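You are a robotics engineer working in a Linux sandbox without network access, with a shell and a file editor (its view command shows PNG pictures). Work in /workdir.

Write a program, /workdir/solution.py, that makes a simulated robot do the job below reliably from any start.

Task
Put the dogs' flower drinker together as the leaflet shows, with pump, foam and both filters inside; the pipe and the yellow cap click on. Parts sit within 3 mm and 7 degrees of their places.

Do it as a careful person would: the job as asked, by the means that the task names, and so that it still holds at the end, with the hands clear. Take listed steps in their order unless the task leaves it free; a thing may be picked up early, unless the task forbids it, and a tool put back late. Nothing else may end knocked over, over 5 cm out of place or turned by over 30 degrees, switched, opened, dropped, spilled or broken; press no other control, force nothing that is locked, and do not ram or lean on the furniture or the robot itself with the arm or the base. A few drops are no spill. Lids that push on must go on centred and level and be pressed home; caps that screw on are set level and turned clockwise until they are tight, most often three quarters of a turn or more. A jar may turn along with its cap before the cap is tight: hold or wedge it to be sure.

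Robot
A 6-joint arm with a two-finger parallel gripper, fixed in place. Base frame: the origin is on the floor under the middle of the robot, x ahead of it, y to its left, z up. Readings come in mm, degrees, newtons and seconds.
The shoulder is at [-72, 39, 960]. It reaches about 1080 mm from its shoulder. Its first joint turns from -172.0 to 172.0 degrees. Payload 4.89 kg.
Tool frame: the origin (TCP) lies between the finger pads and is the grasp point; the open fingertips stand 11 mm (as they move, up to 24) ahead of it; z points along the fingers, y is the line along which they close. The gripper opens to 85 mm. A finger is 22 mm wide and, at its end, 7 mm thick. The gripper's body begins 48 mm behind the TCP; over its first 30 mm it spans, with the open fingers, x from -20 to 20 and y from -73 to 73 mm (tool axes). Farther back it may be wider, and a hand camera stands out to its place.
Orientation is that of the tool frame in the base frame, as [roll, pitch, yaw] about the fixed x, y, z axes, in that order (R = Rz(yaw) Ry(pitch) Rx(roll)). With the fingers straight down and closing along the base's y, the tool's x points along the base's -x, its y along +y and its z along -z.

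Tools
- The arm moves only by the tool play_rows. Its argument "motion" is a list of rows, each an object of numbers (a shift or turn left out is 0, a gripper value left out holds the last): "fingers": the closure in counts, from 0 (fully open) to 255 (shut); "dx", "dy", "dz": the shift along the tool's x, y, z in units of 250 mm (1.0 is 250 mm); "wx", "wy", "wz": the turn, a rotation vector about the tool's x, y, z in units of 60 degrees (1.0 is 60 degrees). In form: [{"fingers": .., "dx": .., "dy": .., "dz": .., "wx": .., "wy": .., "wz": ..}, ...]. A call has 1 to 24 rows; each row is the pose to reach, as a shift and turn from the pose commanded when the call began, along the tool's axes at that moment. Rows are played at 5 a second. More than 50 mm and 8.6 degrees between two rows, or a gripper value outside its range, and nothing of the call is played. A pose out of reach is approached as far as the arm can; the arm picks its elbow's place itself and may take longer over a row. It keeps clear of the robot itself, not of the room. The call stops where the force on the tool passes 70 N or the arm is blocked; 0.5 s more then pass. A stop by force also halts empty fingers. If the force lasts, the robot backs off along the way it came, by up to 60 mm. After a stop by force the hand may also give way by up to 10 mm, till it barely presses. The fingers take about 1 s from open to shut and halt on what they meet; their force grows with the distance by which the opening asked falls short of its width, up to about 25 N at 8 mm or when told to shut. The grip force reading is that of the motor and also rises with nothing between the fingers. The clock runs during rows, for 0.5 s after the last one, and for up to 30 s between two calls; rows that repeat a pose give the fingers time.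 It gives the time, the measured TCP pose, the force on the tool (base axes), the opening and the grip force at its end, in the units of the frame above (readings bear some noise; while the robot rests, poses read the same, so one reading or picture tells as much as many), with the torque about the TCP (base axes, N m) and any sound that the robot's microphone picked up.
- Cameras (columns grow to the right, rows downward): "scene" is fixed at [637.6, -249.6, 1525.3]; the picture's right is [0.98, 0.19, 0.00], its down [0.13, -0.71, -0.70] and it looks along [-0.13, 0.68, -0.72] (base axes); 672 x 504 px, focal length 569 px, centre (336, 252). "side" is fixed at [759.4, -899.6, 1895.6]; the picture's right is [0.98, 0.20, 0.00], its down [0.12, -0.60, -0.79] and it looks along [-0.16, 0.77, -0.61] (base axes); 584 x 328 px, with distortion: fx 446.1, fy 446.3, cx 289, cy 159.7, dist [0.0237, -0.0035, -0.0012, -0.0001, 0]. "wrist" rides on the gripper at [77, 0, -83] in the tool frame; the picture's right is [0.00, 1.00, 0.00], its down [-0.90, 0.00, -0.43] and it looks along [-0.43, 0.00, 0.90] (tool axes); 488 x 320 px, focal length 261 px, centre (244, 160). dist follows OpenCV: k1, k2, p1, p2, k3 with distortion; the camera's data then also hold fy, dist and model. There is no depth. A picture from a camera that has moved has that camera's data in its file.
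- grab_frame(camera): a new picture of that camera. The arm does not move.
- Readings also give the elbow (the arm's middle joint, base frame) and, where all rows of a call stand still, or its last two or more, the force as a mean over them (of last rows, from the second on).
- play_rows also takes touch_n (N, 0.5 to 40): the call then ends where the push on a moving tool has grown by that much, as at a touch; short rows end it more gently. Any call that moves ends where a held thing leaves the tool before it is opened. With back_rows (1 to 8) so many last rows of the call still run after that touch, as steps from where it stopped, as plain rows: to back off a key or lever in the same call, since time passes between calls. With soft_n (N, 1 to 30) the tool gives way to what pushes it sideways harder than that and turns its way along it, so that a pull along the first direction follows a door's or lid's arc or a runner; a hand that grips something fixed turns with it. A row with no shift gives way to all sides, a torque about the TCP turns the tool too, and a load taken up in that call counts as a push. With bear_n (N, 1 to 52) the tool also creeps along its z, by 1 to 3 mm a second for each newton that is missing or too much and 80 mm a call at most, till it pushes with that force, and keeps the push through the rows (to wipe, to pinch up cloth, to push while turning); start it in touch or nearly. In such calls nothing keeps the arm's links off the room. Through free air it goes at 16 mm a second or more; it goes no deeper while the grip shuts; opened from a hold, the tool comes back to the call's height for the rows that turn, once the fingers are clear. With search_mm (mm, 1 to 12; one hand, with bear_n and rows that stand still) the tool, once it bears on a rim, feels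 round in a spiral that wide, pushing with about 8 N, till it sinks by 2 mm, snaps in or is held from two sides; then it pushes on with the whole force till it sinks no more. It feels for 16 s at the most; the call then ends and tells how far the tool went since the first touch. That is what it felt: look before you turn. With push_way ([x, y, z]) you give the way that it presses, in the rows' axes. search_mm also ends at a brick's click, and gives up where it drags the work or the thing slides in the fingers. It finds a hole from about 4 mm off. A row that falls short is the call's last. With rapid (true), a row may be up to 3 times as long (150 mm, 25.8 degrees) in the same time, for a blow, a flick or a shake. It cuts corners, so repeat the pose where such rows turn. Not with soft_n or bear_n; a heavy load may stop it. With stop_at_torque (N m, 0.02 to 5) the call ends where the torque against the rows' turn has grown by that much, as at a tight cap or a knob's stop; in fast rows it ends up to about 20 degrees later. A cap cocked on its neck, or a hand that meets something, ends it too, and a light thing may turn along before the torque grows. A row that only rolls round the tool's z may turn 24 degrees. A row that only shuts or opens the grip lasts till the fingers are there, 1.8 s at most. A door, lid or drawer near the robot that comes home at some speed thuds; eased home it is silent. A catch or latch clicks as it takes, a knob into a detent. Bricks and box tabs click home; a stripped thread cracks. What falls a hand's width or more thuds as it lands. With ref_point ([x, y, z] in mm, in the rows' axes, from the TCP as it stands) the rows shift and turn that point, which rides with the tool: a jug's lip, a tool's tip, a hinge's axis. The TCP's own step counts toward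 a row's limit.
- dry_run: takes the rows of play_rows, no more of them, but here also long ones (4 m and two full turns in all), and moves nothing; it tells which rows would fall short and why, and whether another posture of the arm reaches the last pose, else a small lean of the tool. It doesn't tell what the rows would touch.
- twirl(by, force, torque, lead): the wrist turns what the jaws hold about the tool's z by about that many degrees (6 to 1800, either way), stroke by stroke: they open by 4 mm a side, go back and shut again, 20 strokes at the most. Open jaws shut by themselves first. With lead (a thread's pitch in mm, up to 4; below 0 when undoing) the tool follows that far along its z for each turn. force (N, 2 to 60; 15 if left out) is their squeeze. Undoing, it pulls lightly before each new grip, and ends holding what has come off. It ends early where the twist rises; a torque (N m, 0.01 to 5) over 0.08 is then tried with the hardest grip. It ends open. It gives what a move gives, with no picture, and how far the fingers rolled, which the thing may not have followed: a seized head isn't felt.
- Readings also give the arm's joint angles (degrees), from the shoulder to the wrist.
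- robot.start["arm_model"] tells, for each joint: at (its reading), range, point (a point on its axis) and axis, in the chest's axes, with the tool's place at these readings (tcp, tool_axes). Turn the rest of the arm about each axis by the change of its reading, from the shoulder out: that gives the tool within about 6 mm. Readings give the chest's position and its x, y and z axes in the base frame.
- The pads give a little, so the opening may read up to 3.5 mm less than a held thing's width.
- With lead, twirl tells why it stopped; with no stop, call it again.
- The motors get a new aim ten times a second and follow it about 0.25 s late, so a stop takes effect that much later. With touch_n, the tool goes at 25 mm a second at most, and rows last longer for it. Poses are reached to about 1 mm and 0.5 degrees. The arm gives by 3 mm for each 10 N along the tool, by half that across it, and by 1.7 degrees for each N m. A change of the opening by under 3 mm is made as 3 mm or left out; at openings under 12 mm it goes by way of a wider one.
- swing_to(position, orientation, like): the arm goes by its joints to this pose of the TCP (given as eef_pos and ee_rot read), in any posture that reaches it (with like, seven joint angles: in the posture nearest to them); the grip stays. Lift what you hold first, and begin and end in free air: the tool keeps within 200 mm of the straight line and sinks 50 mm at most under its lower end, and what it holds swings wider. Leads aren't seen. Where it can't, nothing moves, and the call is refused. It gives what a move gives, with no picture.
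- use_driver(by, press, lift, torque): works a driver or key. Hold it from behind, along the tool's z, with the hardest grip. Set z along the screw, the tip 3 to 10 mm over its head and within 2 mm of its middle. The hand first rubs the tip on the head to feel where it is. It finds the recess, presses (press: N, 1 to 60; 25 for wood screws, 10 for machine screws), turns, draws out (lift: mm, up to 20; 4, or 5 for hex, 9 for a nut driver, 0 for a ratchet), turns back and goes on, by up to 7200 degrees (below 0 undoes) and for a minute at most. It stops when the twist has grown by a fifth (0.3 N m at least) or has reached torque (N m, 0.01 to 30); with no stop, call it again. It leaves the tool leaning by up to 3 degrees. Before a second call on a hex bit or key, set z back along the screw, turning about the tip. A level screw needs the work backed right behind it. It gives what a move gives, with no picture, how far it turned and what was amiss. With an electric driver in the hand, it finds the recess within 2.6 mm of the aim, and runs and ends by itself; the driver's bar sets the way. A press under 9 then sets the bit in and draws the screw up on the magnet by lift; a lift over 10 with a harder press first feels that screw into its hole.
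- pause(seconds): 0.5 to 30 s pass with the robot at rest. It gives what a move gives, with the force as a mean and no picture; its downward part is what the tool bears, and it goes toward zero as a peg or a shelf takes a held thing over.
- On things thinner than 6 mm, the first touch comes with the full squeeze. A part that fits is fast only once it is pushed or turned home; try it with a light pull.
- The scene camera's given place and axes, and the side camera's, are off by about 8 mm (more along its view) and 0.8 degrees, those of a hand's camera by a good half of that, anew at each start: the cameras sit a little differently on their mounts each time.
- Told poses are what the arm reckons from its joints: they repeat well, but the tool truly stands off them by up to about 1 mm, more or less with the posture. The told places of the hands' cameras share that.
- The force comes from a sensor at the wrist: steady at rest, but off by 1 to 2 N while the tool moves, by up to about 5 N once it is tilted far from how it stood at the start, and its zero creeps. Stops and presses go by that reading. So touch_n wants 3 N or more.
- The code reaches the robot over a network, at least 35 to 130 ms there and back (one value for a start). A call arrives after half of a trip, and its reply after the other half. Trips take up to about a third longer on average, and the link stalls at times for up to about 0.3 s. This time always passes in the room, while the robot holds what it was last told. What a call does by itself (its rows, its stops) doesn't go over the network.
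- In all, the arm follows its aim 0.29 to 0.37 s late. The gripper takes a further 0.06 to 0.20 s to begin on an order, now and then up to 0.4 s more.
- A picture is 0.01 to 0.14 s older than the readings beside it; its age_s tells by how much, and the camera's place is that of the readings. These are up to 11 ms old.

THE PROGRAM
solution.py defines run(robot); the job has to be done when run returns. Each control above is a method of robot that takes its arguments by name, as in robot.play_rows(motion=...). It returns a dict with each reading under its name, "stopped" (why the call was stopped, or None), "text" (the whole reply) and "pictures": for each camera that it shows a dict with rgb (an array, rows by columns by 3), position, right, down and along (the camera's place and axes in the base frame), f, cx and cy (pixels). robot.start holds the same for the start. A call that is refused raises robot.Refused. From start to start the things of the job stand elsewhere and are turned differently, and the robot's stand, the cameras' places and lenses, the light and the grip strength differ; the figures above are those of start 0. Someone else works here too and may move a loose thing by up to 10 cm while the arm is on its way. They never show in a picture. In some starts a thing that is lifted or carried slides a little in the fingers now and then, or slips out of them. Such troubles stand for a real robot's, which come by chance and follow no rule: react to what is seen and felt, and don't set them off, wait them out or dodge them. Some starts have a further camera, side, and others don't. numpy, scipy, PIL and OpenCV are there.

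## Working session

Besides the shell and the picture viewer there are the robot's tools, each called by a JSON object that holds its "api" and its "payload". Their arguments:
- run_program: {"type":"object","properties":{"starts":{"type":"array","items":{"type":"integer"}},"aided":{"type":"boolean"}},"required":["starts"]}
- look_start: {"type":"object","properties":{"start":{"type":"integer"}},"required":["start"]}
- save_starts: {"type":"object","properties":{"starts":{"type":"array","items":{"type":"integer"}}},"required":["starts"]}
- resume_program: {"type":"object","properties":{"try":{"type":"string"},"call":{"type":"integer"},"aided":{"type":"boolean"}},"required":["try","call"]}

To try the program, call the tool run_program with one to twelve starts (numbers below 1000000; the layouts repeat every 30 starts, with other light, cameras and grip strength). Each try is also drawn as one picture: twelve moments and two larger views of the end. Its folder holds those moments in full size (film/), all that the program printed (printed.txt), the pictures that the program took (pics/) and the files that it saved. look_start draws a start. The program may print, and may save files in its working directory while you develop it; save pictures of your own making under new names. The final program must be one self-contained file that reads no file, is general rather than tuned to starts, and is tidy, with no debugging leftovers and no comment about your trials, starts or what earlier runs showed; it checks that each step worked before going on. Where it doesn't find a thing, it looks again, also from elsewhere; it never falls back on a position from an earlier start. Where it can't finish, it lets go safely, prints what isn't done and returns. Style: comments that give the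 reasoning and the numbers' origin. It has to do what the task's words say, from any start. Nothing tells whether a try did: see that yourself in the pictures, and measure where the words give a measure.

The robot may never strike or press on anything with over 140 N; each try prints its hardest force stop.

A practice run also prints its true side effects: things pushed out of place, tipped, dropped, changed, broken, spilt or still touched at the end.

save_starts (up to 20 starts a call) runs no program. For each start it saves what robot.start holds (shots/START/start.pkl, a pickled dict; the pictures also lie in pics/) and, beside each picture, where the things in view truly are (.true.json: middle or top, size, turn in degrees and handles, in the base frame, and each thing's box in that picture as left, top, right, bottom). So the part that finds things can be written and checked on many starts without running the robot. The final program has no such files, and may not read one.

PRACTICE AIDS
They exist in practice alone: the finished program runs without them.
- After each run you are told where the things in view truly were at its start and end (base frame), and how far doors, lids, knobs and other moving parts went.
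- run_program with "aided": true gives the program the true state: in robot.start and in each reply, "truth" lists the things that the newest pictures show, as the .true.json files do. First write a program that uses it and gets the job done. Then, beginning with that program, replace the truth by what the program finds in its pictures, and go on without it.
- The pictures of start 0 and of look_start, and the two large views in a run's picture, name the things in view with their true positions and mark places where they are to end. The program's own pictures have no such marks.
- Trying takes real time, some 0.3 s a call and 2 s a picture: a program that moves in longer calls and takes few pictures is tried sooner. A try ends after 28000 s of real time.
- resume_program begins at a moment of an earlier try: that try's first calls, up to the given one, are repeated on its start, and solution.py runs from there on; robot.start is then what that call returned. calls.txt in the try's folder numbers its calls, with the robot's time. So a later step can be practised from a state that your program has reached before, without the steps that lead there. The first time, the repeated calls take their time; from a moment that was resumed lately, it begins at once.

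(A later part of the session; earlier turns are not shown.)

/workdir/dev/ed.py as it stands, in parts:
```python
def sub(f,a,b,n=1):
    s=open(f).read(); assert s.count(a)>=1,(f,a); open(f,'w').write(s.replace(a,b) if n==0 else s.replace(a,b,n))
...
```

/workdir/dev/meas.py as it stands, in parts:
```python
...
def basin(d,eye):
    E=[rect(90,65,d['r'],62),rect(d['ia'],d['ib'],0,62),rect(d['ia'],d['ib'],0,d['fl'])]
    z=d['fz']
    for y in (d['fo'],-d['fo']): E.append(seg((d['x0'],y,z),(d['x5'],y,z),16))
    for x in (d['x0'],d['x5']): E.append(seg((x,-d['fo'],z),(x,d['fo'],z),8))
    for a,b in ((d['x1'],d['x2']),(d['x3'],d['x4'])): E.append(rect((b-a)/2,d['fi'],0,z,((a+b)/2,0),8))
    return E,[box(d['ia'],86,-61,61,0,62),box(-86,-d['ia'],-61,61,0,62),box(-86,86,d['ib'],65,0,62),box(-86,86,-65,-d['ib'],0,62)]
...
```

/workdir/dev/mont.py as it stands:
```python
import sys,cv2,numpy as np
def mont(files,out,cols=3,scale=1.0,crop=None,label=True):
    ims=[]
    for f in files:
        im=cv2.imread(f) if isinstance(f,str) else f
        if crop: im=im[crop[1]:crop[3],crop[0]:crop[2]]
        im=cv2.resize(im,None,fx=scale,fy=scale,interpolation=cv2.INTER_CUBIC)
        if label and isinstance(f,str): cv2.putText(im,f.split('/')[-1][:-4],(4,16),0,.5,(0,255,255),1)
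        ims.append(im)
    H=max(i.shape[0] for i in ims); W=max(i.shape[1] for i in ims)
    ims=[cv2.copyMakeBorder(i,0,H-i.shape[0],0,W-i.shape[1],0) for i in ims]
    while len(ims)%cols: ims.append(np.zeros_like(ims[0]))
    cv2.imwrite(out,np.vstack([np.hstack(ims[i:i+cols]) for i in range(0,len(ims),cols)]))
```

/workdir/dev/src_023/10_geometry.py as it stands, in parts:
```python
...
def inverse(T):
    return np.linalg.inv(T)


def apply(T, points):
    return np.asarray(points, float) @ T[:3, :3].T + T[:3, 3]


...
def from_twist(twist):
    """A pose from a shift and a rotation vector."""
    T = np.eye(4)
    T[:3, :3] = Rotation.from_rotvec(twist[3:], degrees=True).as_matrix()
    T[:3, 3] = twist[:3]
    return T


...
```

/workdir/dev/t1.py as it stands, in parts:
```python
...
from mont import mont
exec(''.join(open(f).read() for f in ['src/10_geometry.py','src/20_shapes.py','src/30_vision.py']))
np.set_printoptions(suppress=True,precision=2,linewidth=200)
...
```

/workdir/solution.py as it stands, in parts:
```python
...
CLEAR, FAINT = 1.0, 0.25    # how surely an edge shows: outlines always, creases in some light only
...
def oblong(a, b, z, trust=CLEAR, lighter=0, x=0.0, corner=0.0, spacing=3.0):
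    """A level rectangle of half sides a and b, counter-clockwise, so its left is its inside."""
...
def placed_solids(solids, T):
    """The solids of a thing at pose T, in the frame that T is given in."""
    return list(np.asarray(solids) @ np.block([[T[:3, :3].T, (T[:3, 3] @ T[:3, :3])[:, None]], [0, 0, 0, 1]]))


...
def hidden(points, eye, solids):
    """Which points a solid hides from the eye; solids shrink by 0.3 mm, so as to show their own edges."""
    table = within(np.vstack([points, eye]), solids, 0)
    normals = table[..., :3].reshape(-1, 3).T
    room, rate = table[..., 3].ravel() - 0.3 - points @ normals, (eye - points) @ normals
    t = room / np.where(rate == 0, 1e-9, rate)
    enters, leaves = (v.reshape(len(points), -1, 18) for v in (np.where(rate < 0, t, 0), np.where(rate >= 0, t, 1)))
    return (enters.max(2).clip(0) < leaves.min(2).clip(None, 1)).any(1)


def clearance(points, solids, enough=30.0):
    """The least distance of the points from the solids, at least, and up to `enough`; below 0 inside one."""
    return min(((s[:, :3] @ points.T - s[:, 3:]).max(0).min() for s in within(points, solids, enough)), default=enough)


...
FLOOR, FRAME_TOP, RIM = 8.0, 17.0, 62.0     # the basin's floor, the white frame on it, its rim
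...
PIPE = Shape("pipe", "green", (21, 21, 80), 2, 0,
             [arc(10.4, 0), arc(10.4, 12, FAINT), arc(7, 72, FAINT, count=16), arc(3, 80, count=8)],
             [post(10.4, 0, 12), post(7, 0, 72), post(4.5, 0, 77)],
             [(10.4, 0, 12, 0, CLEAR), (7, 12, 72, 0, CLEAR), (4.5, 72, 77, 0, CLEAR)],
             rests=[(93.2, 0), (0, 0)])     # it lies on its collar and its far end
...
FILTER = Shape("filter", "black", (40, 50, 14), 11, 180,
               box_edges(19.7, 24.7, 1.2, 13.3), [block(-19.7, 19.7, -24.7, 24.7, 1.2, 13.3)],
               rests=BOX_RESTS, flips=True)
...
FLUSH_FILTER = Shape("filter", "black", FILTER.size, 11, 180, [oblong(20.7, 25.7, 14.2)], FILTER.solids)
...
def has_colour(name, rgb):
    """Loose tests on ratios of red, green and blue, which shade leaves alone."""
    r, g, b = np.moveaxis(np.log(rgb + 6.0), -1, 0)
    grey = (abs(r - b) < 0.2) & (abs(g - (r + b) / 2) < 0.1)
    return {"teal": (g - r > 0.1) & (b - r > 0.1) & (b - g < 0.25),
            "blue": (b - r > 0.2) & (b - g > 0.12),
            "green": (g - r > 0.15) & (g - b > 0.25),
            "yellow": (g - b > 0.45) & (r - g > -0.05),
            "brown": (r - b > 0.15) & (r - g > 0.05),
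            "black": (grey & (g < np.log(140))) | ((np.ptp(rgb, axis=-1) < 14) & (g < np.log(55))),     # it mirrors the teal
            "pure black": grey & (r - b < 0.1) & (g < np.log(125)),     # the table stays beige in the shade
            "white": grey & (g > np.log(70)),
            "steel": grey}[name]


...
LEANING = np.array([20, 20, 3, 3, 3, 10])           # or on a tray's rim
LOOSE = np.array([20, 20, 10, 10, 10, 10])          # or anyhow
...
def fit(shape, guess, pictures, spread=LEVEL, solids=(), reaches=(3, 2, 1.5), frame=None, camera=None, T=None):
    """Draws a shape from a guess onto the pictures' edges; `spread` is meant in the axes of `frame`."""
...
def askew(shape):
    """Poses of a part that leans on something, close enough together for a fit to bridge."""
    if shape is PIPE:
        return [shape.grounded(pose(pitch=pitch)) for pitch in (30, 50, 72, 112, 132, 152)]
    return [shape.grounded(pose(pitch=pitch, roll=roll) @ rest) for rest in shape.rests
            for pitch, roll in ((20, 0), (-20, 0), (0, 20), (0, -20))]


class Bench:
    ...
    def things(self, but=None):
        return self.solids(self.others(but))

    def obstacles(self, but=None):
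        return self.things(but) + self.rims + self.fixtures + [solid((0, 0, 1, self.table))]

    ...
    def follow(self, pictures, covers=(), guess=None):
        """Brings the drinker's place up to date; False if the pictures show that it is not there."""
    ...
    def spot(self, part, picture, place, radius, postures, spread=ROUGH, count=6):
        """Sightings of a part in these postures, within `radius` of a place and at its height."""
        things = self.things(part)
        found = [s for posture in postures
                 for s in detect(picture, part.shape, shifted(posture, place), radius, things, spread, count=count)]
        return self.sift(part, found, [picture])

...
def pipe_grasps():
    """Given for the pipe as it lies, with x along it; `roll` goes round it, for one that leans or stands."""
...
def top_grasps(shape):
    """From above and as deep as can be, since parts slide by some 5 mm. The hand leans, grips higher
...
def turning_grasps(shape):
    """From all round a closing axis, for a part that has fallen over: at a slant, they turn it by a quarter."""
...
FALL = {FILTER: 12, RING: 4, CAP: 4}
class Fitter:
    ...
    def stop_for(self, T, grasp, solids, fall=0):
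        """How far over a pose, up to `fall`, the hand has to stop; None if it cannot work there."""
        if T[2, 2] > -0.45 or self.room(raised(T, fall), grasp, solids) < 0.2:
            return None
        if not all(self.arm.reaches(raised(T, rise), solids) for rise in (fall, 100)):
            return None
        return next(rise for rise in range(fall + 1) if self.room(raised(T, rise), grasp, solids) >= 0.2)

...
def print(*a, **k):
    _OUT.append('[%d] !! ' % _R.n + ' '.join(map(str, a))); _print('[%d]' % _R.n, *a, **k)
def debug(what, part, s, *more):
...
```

```bash
cd /workdir && cat src/70_fitter.py
```

```text
# ------------------------------------------------------------------------------------------------
# Taking and fitting parts
# ------------------------------------------------------------------------------------------------

class Grasp:
    """A way to hold a part: the tool's pose in the part's frame, with the fingertips' middle at `tips`."""

    def __init__(self, tips, heading, lean, width, cost=0.0, frame=np.eye(4), play=5.0):
        self.width, self.cost = width, cost
        self.gape = width + 2 * play        # the opening when the fingers come down or let go
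        self.T = frame @ hand(tips, heading, lean) @ pose((0, 0, -tip_ahead(width)))


def pipe_grasps():
    """Given for the pipe as it lies, with x along it; `roll` goes round it, for one that leans or stands."""
    grasps = []
    for roll in range(0, 360, 20):
        frame, cost = pose(yaw=roll) @ pose(pitch=-90), abs(wrap(roll)) / 2
        # A hand that leans by 45 degrees over the lying pipe leans the other way when the pipe stands.
        # The pads' lowest corners, 11 mm off their middle, come 5.5 mm under the pipe's axis.
        grasps += [Grasp((along, 0, 11 * np.sin(np.radians(lean)) - 5.5), 0, -lean, 14,
                         cost + abs(lean - 45) / 3 + abs(along - 48) / 3, frame)
                   for lean in (45, 37, 53) for along in (48, 40, 56)]
        # These only serve to move it: by the tube, or by the collar where a wall is close.
        holds = ((36, 5, 14, 10), (56, 4.5, 14, 15), (6, 7, 20.8, 15), (66, 4.5, 14, 25),
                 (6, 1.5, 20.8, 30), (-1, 1.5, 20.8, 35), (13, 1.5, 20.8, 35))
        grasps += [Grasp((along, 0, -depth), heading, lean, width, cost + more + abs(lean - 3), frame, 3.5)
                   for heading in (0, 180) for lean in (3, -15, 20, -35, 40) for along, depth, width, more in holds
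                   if cost < 25]
    return grasps


def top_grasps(shape):
    """From above and as deep as can be, since parts slide by some 5 mm. The hand leans, grips higher
    or grips off the middle only where it is short of reach or room."""
    around, block_sides = range(0, 360, 15), (0, -9, 9)
    # Headings with their width and cost; heights of the fingertips over the part's underside; offsets.
    ways, lows, offsets = {
        PUMP: ([((0, 180), 36, 0), ((90, 270), 48, 30)], (12.5, 20), block_sides),
        FOAM: ([((0, 180), 36, 0), ((90, 270), 40, 30)], (12.5, 18), block_sides),
        FILTER: ([((0, 180), 50, 0), ((90, 270), 40, 20)], (4, 6, 8.5), block_sides),
        PAN: ([(around, 32, 0)], (22,), (0,)),
        DECK: ([(around, 44, 0)], (7,), (0,)),
        RING: ([(np.arange(22.5, 360, 45), 57, 0)], (2.5,), (0,)),
        CAP: ([(around, 23.2, 0)], (3,), (0,))}[shape]
    return [Grasp(aside * towards(heading) + (0, 0, low + 11 * abs(np.sin(np.radians(lean)))), heading, lean, width,
                  cost + 4 * (low - lows[0]) + 3 * abs(aside) + abs(lean) + 6 * (5 - play), play=play)
            for headings, width, cost in ways for heading in headings for low in lows for aside in offsets
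            for lean in (0, 10, -10, 20, -20) for play in (5, 2.5)]


def turning_grasps(shape):
    """From all round a closing axis, for a part that has fallen over: at a slant, they turn it by a quarter."""
    # Heading and width. The frame stands for the part; rolled, it gives a grip on its top and underside.
    upright = pose(shape.middle)
    rolled = pose(shape.middle - (10 * (shape is PUMP), 0, 0), roll=90)     # beside the pump's outlet
    axes = {PUMP: [(0, 36, upright), (90, 48, upright), (0, 30, rolled)],
            FOAM: [(0, 36, upright), (90, 40, upright), (0, 30, rolled)],
            FILTER: [(0, 50, upright), (90, 40, upright), (0, 14, rolled)],
            RING: [(22.5, 57, upright)], CAP: [(0, 23.2, upright)]}
    return [Grasp(apply(hand((0, 0, 0), heading + back, lean), (0, 0, deep)), heading + back, lean, width,
                  40 + abs(wrap(lean, 90)) / 9 + 2 * (9 - deep) + 6 * (5 - play), frame, play)
            for heading, width, frame in axes.get(shape, ()) for back in (0, 180) for deep in (9, 4, 1, -3, -8)
            for lean in (-135, -125, -90, -55, -45, -35, 0, 35, 45, 55, 90, 125, 135, 180) for play in (5, 2.5)
            if lean or frame is rolled]


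class Hold:
    """A part in the fingers."""

    def __init__(self, part, grasp, T):
        self.part, self.grasp = part, grasp
        self.T = T              # its pose in the tool frame
        self.origin = part.T    # where it was taken from

    @property
    def points(self):
        return apply(self.T, self.part.shape.points[::2])


# How a part may shift between the pads, in the tool's axes; a round one may also roll.
SLID = np.array([6, 1, 6, 1, 8, 1])
ROLLED = np.array([6, 1, 6, 1, 8, 5])
UNMOVED = np.array([1, 1, 0.5, 0.3, 0.3, 0.3])
# From how high over its seat a part may be let go. A filter ends flush, so the fingers cannot follow it down.
FALL = {FILTER: 12, RING: 4, CAP: 4}


class Fitter:
    def __init__(self, arm, bench):
        self.arm, self.bench, self.hold = arm, bench, None
        self.grasps = {part.shape: pipe_grasps() if part.shape is PIPE else top_grasps(part.shape) + turning_grasps(part.shape)
                       for part in bench.parts[1:]}

    # ---- Planning ----

    def room(self, T, grasp, solids):
        """The room round the hand at a pose and on its way down. The body, sampled coarsely, wants 8 mm more."""
        fingers = np.vstack([finger_points(grasp.width), finger_points(grasp.gape)])
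        filled = solids + placed_solids([slab(90, 65, 0, RIM, 16)], self.bench.basin)   # only fingers go into the basin
        return min(min(clearance(apply(at, fingers), solids, 5), clearance(apply(at, BODY), filled, 13) - 8)
                   for at in (T, backed_off(T, 15), backed_off(T, 45)))

    def awkward(self, T):
        """The camera is best on the robot's side of the hand; opposite, the last joint's range ends."""
        return (wrap(bearing(-T[:3, 0]) - self.arm.kinematics.azimuth(T[:3, 3])) / 60) ** 2

    def stop_for(self, T, grasp, solids, fall=0):
        """How far over a pose, up to `fall`, the hand has to stop; None if it cannot work there."""
        if T[2, 2] > -0.45 or self.room(raised(T, fall), grasp, solids) < 0.2:
            return None
        if not all(self.arm.reaches(raised(T, rise), solids) for rise in (fall, 100)):
            return None
        return next(rise for rise in range(fall + 1) if self.room(raised(T, rise), grasp, solids) >= 0.2)

    def options(self, part, lying):
        """The grasps that work on a part that lies so, the best first."""
        solids, things = self.bench.obstacles(part), self.bench.things(part)
        ends, tight = [lying] + [self.bench.basin @ part.seat] * (len(part.shape.likes) == 1), []
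        for grasp in sorted(self.grasps[part.shape], key=lambda g: g.cost + sum(self.awkward(T @ g.T) for T in ends)):
            if self.stop_for(lying @ grasp.T, grasp, solids) is not None:
                if self.room(lying @ grasp.T, grasp, things) > 2:
                    yield grasp
                else:
                    tight.append(grasp)
        yield from tight

    def seat_for(self, part, grasp):
        """The handiest of the like poses in which a part may sit that suits a grasp, in the basin's frame."""
        basin, solids = self.bench.basin, self.bench.obstacles(part)
        seats = [part.seat @ pose(yaw=yaw) for yaw in range(0, 360, part.shape.symmetry or 15)]
        seats.sort(key=lambda seat: self.awkward(basin @ seat @ grasp.T))
        return next((seat for seat in seats
                     if self.stop_for(basin @ seat @ grasp.T, grasp, solids, FALL.get(part.shape, 0)) is not None), None)

    def direct(self, part, lying):
        """The best grasp that works both where the part lies and at its seat, or None."""
        return next((g for g in self.options(part, lying) if self.seat_for(part, g) is not None), None)

    def free_places(self, part, rest, grasp, near):
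        """Poses in the trays where a part held so can be laid down clear of everything, the nearest first."""
        bench, shape = self.bench, part.shape
        others, solids = bench.things(part) + bench.rims, bench.obstacles(part)
        box = skin(*np.c_[shape.middle - shape.size / 2, shape.middle + shape.size / 2].ravel(), 10)
        spots = [apply(tray, (x, y, TRAY_FLOOR)) for tray in bench.trays
                 for x in range(-90, 91, 30) for y in range(-105, 106, 30)]
        for spot in sorted(spots, key=lambda spot: np.linalg.norm(spot - near)):
            for turn in (140, -140, 110, -110, 70, -70, 30, -30):
                T = pose(spot, self.arm.kinematics.azimuth(spot) + turn) @ rest
                footprint = apply(T, box) * (1, 1, 0) + (0, 0, spot[2] + 3)
                if (clearance(footprint, others) > min(22, 1000 / shape.reach)
                        and self.stop_for(T @ grasp.T, grasp, solids, 4) is not None):
                    yield T

    def detour(self, part):
        """A grasp for a part as it lies and a free place for it, where it lies handier; or None."""
        shape = part.shape
        for number, rest in enumerate(shape.rests[:rest_number(shape, part.T) + 1]):
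            suited = (g for g in self.options(part, part.T) if (rest @ g.T)[2, 2] < -0.45)
            for grasp in itertools.islice(suited, 6):
                for T in itertools.islice(self.free_places(part, rest, grasp, part.T[:3, 3]), 30):
                    if number or self.direct(part, T):
                        return grasp, T
        return None

    # ---- Handling ----

    def take(self, part, grasp, pictures):
        """Grips a part that the pictures show."""
        arm, bench, shape = self.arm, self.bench, part.shape
        hover = 45 + shape.size[2] * (shape is not PIPE)
        while clearance(apply(backed_off(part.T @ grasp.T, hover), finger_points(OPEN)), bench.obstacles()) < 20:
            hover += 10
        arm.travel(backed_off(part.T @ grasp.T, hover), bench.obstacles(), opening=OPEN)
        bench.settle(part, pictures, bench.snap())
        goal = part.T @ grasp.T
        arm.move([backed_off(goal, hover - 8)] * 4, grasp.gape)
        if arm.lower(goal, 5):
            if arm.T[2, 3] > goal[2, 3] + 1.5:
                grasp.cost += 12
                raise Failed(f"the fingers met something at the {shape.name}")
            arm.rise(0.6)
        arm.grip(grasp.width - 10)      # the full squeeze comes 8 mm under a thing's width
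        debug("grip", part, None, arm.opening, hand_angles(goal), arm.T[:3, 3] - goal[:3, 3], grasp.cost)
        # On the springy foam the fingers may chatter, which would shake it out.
        steady = shape is not FOAM or arm.steady()
        if not (steady and arm.holds and -(10 if shape in (FOAM, PIPE) else 4) < arm.opening - grasp.width < 2.5):
            grasp.cost += 3 * steady
            arm.grip(grasp.gape)
            raise Failed(f"the fingers got no good hold of the {shape.name}")
        self.hold = Hold(part, grasp, inverse(arm.T) @ part.T)
        part.T, part.clicked = None, False

    def carry(self, goal):
        """Lifts the held part, straight up at first, and takes it to a pose."""
        arm, hold = self.arm, self.hold
        if clearance(apply(arm.T, hold.points), self.bench.obstacles()) < 10:
            arm.rise(25)
        arm.travel(goal @ inverse(hold.T), self.bench.obstacles(), hold.points)
        self.assure_hold()

    def assure_hold(self):
        if not self.arm.holds:
            raise Failed(f"the {self.hold.part.shape.name} has slipped out")

    def inspect(self, picture):
        """Brings the held part's pose in the fingers up to date."""
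        hold, tool = self.hold, self.arm.T
        shape, pads = hold.part.shape, tool @ pose((0, 0, 15))
        spread = ROLLED if shape in (PAN, DECK, RING) else SLID
        if shape is FOAM:
            shape = foam(self.arm.opening)
        # The part is close to the camera, so a small slide takes its edges far: start from many.
        turns = [(0, 0, yaw) for yaw in (-12, -6, 6, 12)] if spread is ROLLED else [(0, -7, 0), (0, 7, 0)]
        slides = [from_twist(np.r_[x, 0, z, turn]) for x in (0, -3, 3) for z in (0, 3, 6) for turn in [(0, 0, 0)] + turns]
        before = inverse(pads) @ tool @ hold.T
        found = [fit(shape, pads @ before, [picture], spread, (), (4, 3, 2, 1.5), pads, T=pads @ slide @ before)
                 for slide in slides]
        firm = fit(shape, pads @ before, [picture], UNMOVED, (), (4, 3, 2, 1.5), pads)

        def credit(sighting):
            """One picture tells depth poorly, so a slide has to earn its belief; upward it is unlikely."""
            slide = to_twist(inverse(pads) @ sighting.T @ inverse(before))
            doubt = np.hypot(slide[0], slide[2]) / 30 + max(0, -slide[2]) / 30 + np.linalg.norm(slide[3:]) / 60
            return sighting.support + sighting.colour / 3 - doubt + 0.04 * (sighting is firm)

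        best = max([firm, *found], key=credit)
        debug("held slid", hold.part, best, to_twist(inverse(pads) @ best.T @ inverse(before)), "firm %.2f" % firm.support)
        if best.support < 0.45:
            raise Failed(f"the {shape.name} does not lie in the fingers as it should")
        hold.T = inverse(tool) @ best.T

    def release(self, height):
        self.arm.grip(self.hold.grasp.gape)
        self.hold.part.trace, self.hold = self.arm.T[:3, 3], None
        self.arm.rise(height)

    def lay_down(self, place):
        arm, hold = self.arm, self.hold
        self.carry(raised(place, 25))
        arm.lower(raised(place @ inverse(hold.T), -4), 3)
        hold.part.T = place
        self.release(45)

    def feel_home(self, goal):
        """Lowers the held part to its goal. The fits have some 0.4 mm of play, so it may have to feel its way.

        Feeling drags the light basin along, so it is tried only twice at any one height."""
        arm, below, stuck_at, widths = self.arm, raised(goal, -7), np.inf, []
        while True:
            touched = arm.lower(below, 6)
            debug("down", self.hold.part, None, to_twist(inverse(goal) @ arm.T), arm.lift, arm.heard, bool(touched))
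            self.assure_hold()
            if arm.T[2, 3] < goal[2, 3] + 3:
                return bool(touched) or "snap" in arm.heard
            if arm.T[2, 3] < stuck_at - 2:
                stuck_at, widths = arm.T[2, 3], [2, 3.5]
            if not widths:
                return False
            arm.press(9, 1, search_mm=widths.pop(0))
            below = raised(arm.aim, below[2, 3] - arm.aim[2, 3])

    def put(self, seat):
        """Carries the held part to its seat, sets it in and lets go."""
        arm, bench, hold = self.arm, self.bench, self.hold
        part, shape = hold.part, hold.part.shape
        hover = bench.summit() + 20 - (bench.basin @ seat)[2, 3]
        for _ in range(2):
            self.carry(raised(bench.basin @ seat, hover))
            picture = bench.snap()
            self.inspect(picture)
            if not bench.follow([picture], placed_solids(shape.solids, arm.T @ hold.T)):
                break
            goal = bench.basin @ seat @ inverse(hold.T)
            fall = self.stop_for(goal, hold.grasp, bench.obstacles(), FALL.get(shape, 0) + 2)
            if fall is None:
                raise Failed(f"the {shape.name} has slid too far in the fingers")
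            arm.move(arm.line(arm.aim, raised(goal, hover - 8)))
            arm.heard = ""
            if self.feel_home(raised(goal, fall)):
                if part.clicks and "snap" not in arm.heard:
                    arm.lower(raised(arm.aim, -9), 20)
                    debug("push", part, None, to_twist(inverse(goal) @ arm.T), arm.lift, arm.heard)
                part.clicked = part.clicks and "snap" in arm.heard
                return self.release(hover)
        self.recover()
        bench.refind_drinker()      # it may have been moved
        raise Failed(f"the {shape.name} did not go home")

    def click(self, part):
        """Presses a part on from above with the shut fingers, where it slid in their grip before it clicked."""
        arm, solids = self.arm, self.bench.obstacles()
        top = apply(part.T, (0, 0, part.shape.size[2]))
        heading = arm.kinematics.azimuth(top)
        goal = hand(top + (0, 0, tip_ahead(0)), heading)
        arm.travel(raised(goal, 25), solids, opening=0)
        arm.heard = ""
        arm.lower(raised(goal, -6), 5)
        for force in (22, 33):      # push fits take up to 30 N
            if "snap" not in arm.heard and arm.T[2, 3] > goal[2, 3] - 5:
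                arm.press(force, 2)
                debug("click", part, None, to_twist(inverse(goal) @ arm.T), arm.lift, arm.heard)
        part.clicked = "snap" in arm.heard
        arm.rise(30)

    def straighten(self, part, pictures):
        """Turns a part that sits on the pipe into line, where it is."""
        grasp = next(self.options(part, part.T), None)
        if grasp is None:
            raise Failed(f"the {part.shape.name} cannot be reached")
        self.take(part, grasp, pictures)
        arm, hold = self.arm, self.hold
        turn = bearing((inverse(hold.origin) @ aligned(part.shape, self.bench.basin, hold.origin))[:3, 0])
        arm.play(arm.line(arm.aim, hold.origin @ pose(yaw=turn) @ inverse(hold.T)))
        self.release(45)

    def shift(self, part, pictures):
        """Lays a part handier. Where neighbours hem it in, the nearest that can be taken makes way."""
        plan = self.detour(part)
        if plan is None:
            distance = {other: clearance(apply(part.T, part.shape.points), self.bench.solids([other]), 60)
                        for other in self.bench.others(part) if not other.fitted}
            part = next((other for other in sorted(distance, key=distance.get)
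                         if distance[other] < 60 and self.detour(other)), None)
            if part is None:
                raise Failed("no grasp works where it lies")
            pictures = self.bench.locate(part)
            plan = self.detour(part)
        if plan:
            self.take(part, plan[0], pictures)
            self.lay_down(plan[1])

    def recover(self):
        """Leaves the hand empty and clear, whatever went wrong."""
        arm, bench, hold = self.arm, self.bench, self.hold
        if hold and arm.holds:
            shape, place = hold.part.shape, hold.origin
            if np.linalg.norm((place - bench.basin)[:2, 3]) < 110:      # not back into the drinker
                rest = shape.rests[rest_number(shape, place)]
                place = next(self.free_places(hold.part, rest, hold.grasp, place[:3, 3]), place)
            return self.lay_down(place)
        if hold:        # the arm stops as soon as a part falls
            self.release(0)
        if clearance(apply(arm.T, finger_points(round(arm.opening))), bench.obstacles()) < 25:
            arm.rise(40)

    def attempt(self, part):
        """Brings a part one step nearer to being fitted."""
        bench, shape = self.bench, part.shape
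        pictures = bench.locate(part)
        off, turned = bench.misfit(part)
        if not off and turned > 4.5 and shape in (DECK, RING):
            self.straighten(part, pictures)
        elif off or turned > 4.5:
            grasp = self.direct(part, part.T)
            if grasp is None:
                return self.shift(part, pictures)
            seat = self.seat_for(part, grasp)
            self.take(part, grasp, pictures)
            self.put(seat)
        seated = bench.check(part, bench.seat_views(part))
        if seated and part.clicks and not part.clicked:
            self.click(part)
            seated = part.clicked and bench.check(part, bench.seat_views(part))
        if not seated:
            raise Failed(f"the {shape.name} does not sit right")
        part.fitted = True

    def install(self, part):
        troubled = False
        for _ in range(12):
            try:
                if troubled:
                    self.recover()
                troubled = False
                self.attempt(part)
            except Missing:
                raise
            except Failed as failure:
                print(f"Trying again: {failure}.")
                troubled = True
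            if part.fitted:
                return
        raise Failed(f"the {part.shape.name} could not be fitted")

    def review(self):
        """Deck and daisy turn freely on the pipe, so the work on top of them may have turned them."""
        bench = self.bench
        for part in (p for p in bench.parts if p.shape in (DECK, RING)):
            for _ in range(4):
                pictures = bench.seat_views(part)
                part.fitted = bench.check(part, pictures)
                if part.fitted:
                    break
                off, turned = bench.misfit(part)
                if not off and turned > 4.5:
                    self.straighten(part, pictures)
            else:
                raise Failed(f"the {part.shape.name} does not sit right any more")

    def let_go(self):
        """Sets down what is held and draws the hand back, as far as that can be done."""
        for _ in range(2):
            with contextlib.suppress(Failed):
                self.recover()


def run(robot):
    # In the leaflet's order, each with its seat: along the basin's length, and over the table.
    parts = [Part(BASIN), Part(FOAM, FOAM_X, FLOOR), Part(PUMP, PUMP_X, FLOOR), Part(PIPE, 0, 38), Part(PAN, 0, 54),
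             Part(FILTER, -FILTER_X, 60), Part(FILTER, FILTER_X, 60), Part(DECK, 0, 74), Part(RING, 0, 96),
             Part(CAP, 0, 110)]
    arm = Arm(robot)
    bench = Bench(robot, arm, parts)
    fitter = Fitter(arm, bench)
    try:
        bench.take_bearings()
        bench.survey()
        for part in parts[1:]:
            fitter.install(part)
        fitter.review()
        print("The drinker is put together.")
    except Failed as failure:
        fitter.let_go()
        print(f"Giving up: {failure}. Not fitted: {', '.join(p.shape.name for p in parts if not p.fitted)}.")
```

```bash
cd /workdir && awk 'length > 120 && !/debug\(/ {print FILENAME": "FNR": "length": "$0}' src/*.py; python3 --version; python3 -m pyflakes --version; python3 -m pycodestyle --version; cat dev/ed.py; cat dev/rp.py; ls runs | tail -20
```

```text
src/20_shapes.py: 166: 122:                oblong(82.4, 57.4, FLOOR, FAINT, spacing=14), oblong(51.5, 22.3, FRAME_TOP, lighter=1, x=-30.7, spacing=5),
src/30_vision.py: 129: 125:             "black": (grey & (g < np.log(140))) | ((np.ptp(rgb, axis=-1) < 14) & (g < np.log(55))),     # it mirrors the teal
src/50_arm.py: 191: 122:         free = [T for T in itertools.dropwhile(lambda T: clearance(apply(T, points), solids) < 18, passes)] or passes[-1:]
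src/60_bench.py: 69: 121:         return self.table + max(z * (abs(apply(inverse(T), point)) < shape.size / 2)[:2].all() for T, shape, z in floors)
src/60_bench.py: 327: 122:                     found += self.spot(part, picture, drinker + (0, 0, height), 110, shape.rests + askew(shape), LOOSE, 2)
src/60_bench.py: 355: 121:             if not self.follow(pictures, placed_solids(shape.solids, part.T)):      # its fall may have moved the drinker
src/60_bench.py: 417: 126:         sighting = fit(FLUSH_FILTER if shape is FILTER else shape, seat, pictures, LEANING, self.things(part), (5, 3, 2, 1.5))
src/70_fitter.py: 94: 127:         self.grasps = {part.shape: pipe_grasps() if part.shape is PIPE else top_grasps(part.shape) + turning_grasps(part.shape)
src/70_fitter.py: 136: 121:                      if self.stop_for(basin @ seat @ grasp.T, grasp, solids, FALL.get(part.shape, 0)) is not None), None)
src/70_fitter.py: 217: 122:         slides = [from_twist(np.r_[x, 0, z, turn]) for x in (0, -3, 3) for z in (0, 3, 6) for turn in [(0, 0, 0)] + turns]
Python 3.13.15
def sub(f,a,b,n=1):
    s=open(f).read(); assert s.count(a)>=1,(f,a); open(f,'w').write(s.replace(a,b) if n==0 else s.replace(a,b,n))
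S,V,A,B,F='src/20_shapes.py','src/30_vision.py','src/50_arm.py','src/60_bench.py','src/70_fitter.py'
"""offline replay: from rp import *; g=replay('runs/007_start16')"""
import pickle,sys,glob,cv2,numpy as np
sys.path[:0]=['dev','.']
from mont import mont
class End(BaseException): pass
def unpack(r):
    r=dict(r)
    if r.get('pictures'): r['pictures']={k:dict(v,rgb=cv2.imdecode(v['rgb'],1)) for k,v in r['pictures'].items()}
    return r
def getlog(d): return pickle.load(open(glob.glob('runs/'+d+'/log.pkl')[0],'rb'))
class Fake:
    offline=True
    class Refused(Exception): pass
    def __init__(s,d,stop=None): s.L=getlog(d); s.start=unpack(s.L[0][2]); s.i=0; s.stop=stop or len(s.L)
    def __getattr__(s,name):
        def call(**k):
            s.i+=1
            if s.i>=s.stop: raise End('end')
            n,kk,r=s.L[s.i]
            if n!=name: raise End('diverged at %d: %s vs %s'%(s.i,name,n))
            if 'refused' in r: raise s.Refused(r['refused'])
            return unpack(r)
        return call
def source(d=None):
    return ''.join(open(f).read() for f in sorted(glob.glob('src/*.py'))+['dev/tail.py']) if d is None else open(glob.glob('runs/'+d+'/solution.py')[0]).read()
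def replay(d,stop=None,quiet=False,own=False,tail=12):
    g={'__name__':'sol'}; src=source(d if own else None); open('/tmp/sol.py','w').write(src); exec(compile(src,'/tmp/sol.py','exec'),g)
    if quiet: g['debug']=lambda *a:None
    g['_R']=g['_Logger'](Fake(d,stop)); loc={}
    try: g['_run'](g['_R'])
    except BaseException as e:
        print('->',repr(e)); tb=e.__traceback__
        if not isinstance(e,(End,g['Failed'])): import traceback; traceback.print_exc()
        while tb: loc.update(tb.tb_frame.f_locals if tb.tb_frame.f_code.co_name not in('call','replay') else {}); tb=tb.tb_next
    if not quiet: print('\n'.join(g['_OUT'][-tail:]))
    g['print']=print
    return {**g,**loc}
def draw(pic,items,size=500,box=None):
    U=[pic.edges_of(sh,T)[1] for sh,T in items]; u=np.vstack(U) if U else np.zeros((0,2))
    lo,hi=(u.min(0)-12,u.max(0)+12) if box is None and len(u) else (np.zeros(2),pic.extent)
    k=size/(hi-lo).max()
    im=cv2.warpAffine(pic.rgb[...,::-1].copy(),np.array([[k,0,-k*lo[0]],[0,k,-k*lo[1]]],float),tuple(((hi-lo)*k).astype(int)),flags=cv2.INTER_CUBIC).clip(0,255).astype(np.uint8)
    for u,c in zip(U,[(0,0,255),(0,255,255),(255,0,255),(0,255,0)]*9):
        for a in (u-lo)*k: cv2.circle(im,tuple((a*16).astype(int)),14,c,-1,cv2.LINE_AA,4)
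    return im
np.set_printoptions(suppress=True,precision=1,linewidth=200)
def show(d,rng):
    L=getlog(d)
    for i in rng:
        n,k,r=L[i]
        if n=='grab_frame': print(i,n); continue
        print(i,len(k.get('motion',[])),k['motion'][0].get('fingers') if 'motion' in k else n,{a:b for a,b in k.items() if a not in('motion','push_way')},np.array(r['eef_pos']),np.array(r['contact_force']),'w',r['gripper_width'],'g',r['grasp_force'],'t',r['time_s'],(r['stopped'] or '')[:60],r.get('heard') or '')
def wrist(d,i): return unpack(getlog(d)[i][2])['pictures']['wrist']['rgb'][...,::-1].copy()
def marks(g,p,shape,T,solids=(),scale=2):
    im=cv2.resize(p.rgb[...,::-1].astype(np.uint8),None,fx=scale,fy=scale,interpolation=cv2.INTER_CUBIC)
    m=g['match'](p,shape,T,solids,1.5)
    if m:
        for a,f in zip(p.project(g['apply'](T,m['points'])),m['found']): cv2.circle(im,tuple(((a+.5)*scale).astype(int)),2,(0,255,0) if f else (0,0,255),-1)
    return im
def picture(g,d,i,L=None):
    L=L or getlog(d); j=i
    while 'eef_pos' not in L[j][2]: j-=1
    r=L[j][2]; T=g['pose'](r['eef_pos'],*r['ee_rot'][::-1])
    return g['Picture'](unpack(L[i][2])['pictures']['wrist'],g['bench'].cameras['wrist'],g['placed_solids'](g['finger_solids'](r['gripper_width']),T))
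018_start21
019_start25
019_start26
019_start27
020_start13
020_start18
020_start21
020_start26
020_start27
020_start7
021_start21
022_start21
023_start30
023_start31
023_start32
023_start33
023_start34
023_start38
023_start39
023_start40
python3.13: No module named pyflakes
python3.13: No module named pycodestyle
```

```bash
cd /workdir && cat > /tmp/e.py <<'EOF'
import sys; sys.path[:0]=['dev']
from ed import *
sub(S,"""               oblong(82.4, 57.4, FLOOR, FAINT, spacing=14), oblong(51.5, 22.3, FRAME_TOP, lighter=1, x=-30.7, spacing=5),
""","""               oblong(82.4, 57.4, FLOOR, FAINT, spacing=14),
               oblong(51.5, 22.3, FRAME_TOP, lighter=1, x=-30.7, spacing=5),
""")
sub(S,"""    enters, leaves = (v.reshape(len(points), -1, 18) for v in (np.where(rate < 0, t, 0), np.where(rate >= 0, t, 1)))
""","""    enters = np.where(rate < 0, t, 0).reshape(len(points), len(table), 18)
    leaves = np.where(rate >= 0, t, 1).reshape(enters.shape)
""")
sub(V,"""    grey = (abs(r - b) < 0.2) & (abs(g - (r + b) / 2) < 0.1)
""","""    grey = (abs(r - b) < 0.2) & (abs(g - (r + b) / 2) < 0.1)
    dark = (np.ptp(rgb, axis=-1) < 14) & (g < np.log(55))       # black that mirrors the basin's teal
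""")
sub(V,"""(grey & (g < np.log(140))) | ((np.ptp(rgb, axis=-1) < 14) & (g < np.log(55))),     # it mirrors the teal""","""(grey & (g < np.log(140))) | dark,""")
sub(A,"""        free = [T for T in itertools.dropwhile(lambda T: clearance(apply(T, points), solids) < 18, passes)] or passes[-1:]
""","""        free = list(itertools.dropwhile(lambda T: clearance(apply(T, points), solids) < 18, passes)) or passes[-1:]
""")
sub(B,"""        return self.table + max(z * (abs(apply(inverse(T), point)) < shape.size / 2)[:2].all() for T, shape, z in floors)
""","""        under = [z for T, shape, z in floors if (abs(apply(inverse(T), point)) < shape.size / 2)[:2].all()]
        return self.table + max(under, default=0)
""")
sub(B,"""                    found += self.spot(part, picture, drinker + (0, 0, height), 110, shape.rests + askew(shape), LOOSE, 2)
""","""                    level = drinker + (0, 0, height)
                    found += self.spot(part, picture, level, 110, shape.rests + askew(shape), LOOSE, 2)
""")
sub(B,"""            if not self.follow(pictures, placed_solids(shape.solids, part.T)):      # its fall may have moved the drinker
""","""            # If it fell, it may have moved the drinker.
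            if not self.follow(pictures, placed_solids(shape.solids, part.T)):
""")
sub(B,"""        sighting = fit(FLUSH_FILTER if shape is FILTER else shape, seat, pictures, LEANING, self.things(part), (5, 3, 2, 1.5))
""","""        looks = FLUSH_FILTER if shape is FILTER else shape
        sighting = fit(looks, seat, pictures, LEANING, self.things(part), (5, 3, 2, 1.5))
""")
sub(F,"""        self.grasps = {part.shape: pipe_grasps() if part.shape is PIPE else top_grasps(part.shape) + turning_grasps(part.shape)
                       for part in bench.parts[1:]}
""","""        self.grasps = {shape: pipe_grasps() if shape is PIPE else top_grasps(shape) + turning_grasps(shape)
                       for shape in (part.shape for part in bench.parts[1:])}
""")
sub(F,"""        basin, solids = self.bench.basin, self.bench.obstacles(part)
""","""        basin, solids, fall = self.bench.basin, self.bench.obstacles(part), FALL.get(part.shape, 0)
""")
sub(F,"""        return next((seat for seat in seats
                     if self.stop_for(basin @ seat @ grasp.T, grasp, solids, FALL.get(part.shape, 0)) is not None), None)
""","""        return next((s for s in seats if self.stop_for(basin @ s @ grasp.T, grasp, solids, fall) is not None), None)
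""")
sub(F,"""        slides = [from_twist(np.r_[x, 0, z, turn]) for x in (0, -3, 3) for z in (0, 3, 6) for turn in [(0, 0, 0)] + turns]
""","""        slides = [from_twist(np.r_[x, 0, z, turn])
                  for x in (0, -3, 3) for z in (0, 3, 6) for turn in [(0, 0, 0)] + turns]
""")
G='src/10_geometry.py'
s=open(G).read()
open(G,'w').write('''"""Puts the dogs' flower drinker together, in the leaflet's order: foam, pump, pipe, pan, both filters,
deck, daisy and cap.

The fixed cameras find the basin. Views from all round it then measure its place and the true mount of
the hand camera, which does all the rest: a shape's known edges are fitted to its pictures, good to
about 1 mm. Each part is found, gripped, looked at in the fingers, lowered by touch and looked at in
its seat. Where a step fails, the hand is emptied and the part is looked for anew.
"""

'''+s)
EOF
python3 /tmp/e.py; awk 'length > 120 && !/debug\(/ {print FILENAME": "FNR": "length": "$0}' src/*.py
cat > dev/final.py <<'EOF'
import glob,ast,re
src='\n\n\n'.join(open(f).read().strip('\n') for f in sorted(glob.glob('/workdir/src/*.py')))+'\n'
src=''.join(l for l in src.splitlines(True) if not l.lstrip().startswith('debug('))
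assert 'debug' not in src
ast.parse(src)
assert max(map(len,src.splitlines()))<=120
open('/workdir/solution.py','w').write(src); print(len(src.splitlines()),'lines')
EOF
python3 dev/final.py; cp solution.py /tmp/clean.py; sh dev/build.sh
cat > /tmp/unused.py <<'EOF'
import ast,collections,sys
t=ast.parse(open('/tmp/clean.py').read())
loads=collections.Counter(n.id for n in ast.walk(t) if isinstance(n,ast.Name) and isinstance(n.ctx,ast.Load))
attrs=collections.Counter(n.attr for n in ast.walk(t) if isinstance(n,ast.Attribute) and isinstance(n.ctx,ast.Load))
for n in ast.walk(t):
    if isinstance(n,(ast.FunctionDef,ast.ClassDef)) and not loads[n.name] and not attrs[n.name] and not n.name.startswith('__'): print('unused def',n.name)
    if isinstance(n,ast.Attribute) and isinstance(n.ctx,ast.Store) and not attrs[n.attr]: print('unused attr',n.attr,n.lineno)
    if isinstance(n,ast.FunctionDef):
        l={m.id for m in ast.walk(n) if isinstance(m,ast.Name) and isinstance(m.ctx,ast.Load)}
        for m in ast.walk(n):
            if isinstance(m,ast.Name) and isinstance(m.ctx,ast.Store) and m.id not in l and m.id!='_': print('unused local',n.name,m.id,m.lineno)
        for a in n.args.args:
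            if a.arg not in l and a.arg!='self': print('unused arg',n.name,a.arg)
for n in t.body:
    if isinstance(n,ast.Assign):
        for m in ast.walk(n):
            if isinstance(m,ast.Name) and isinstance(m.ctx,ast.Store) and not loads[m.id]: print('unused global',m.id)
EOF
python3 /tmp/unused.py
```

```text
1678 lines
unused def run
```

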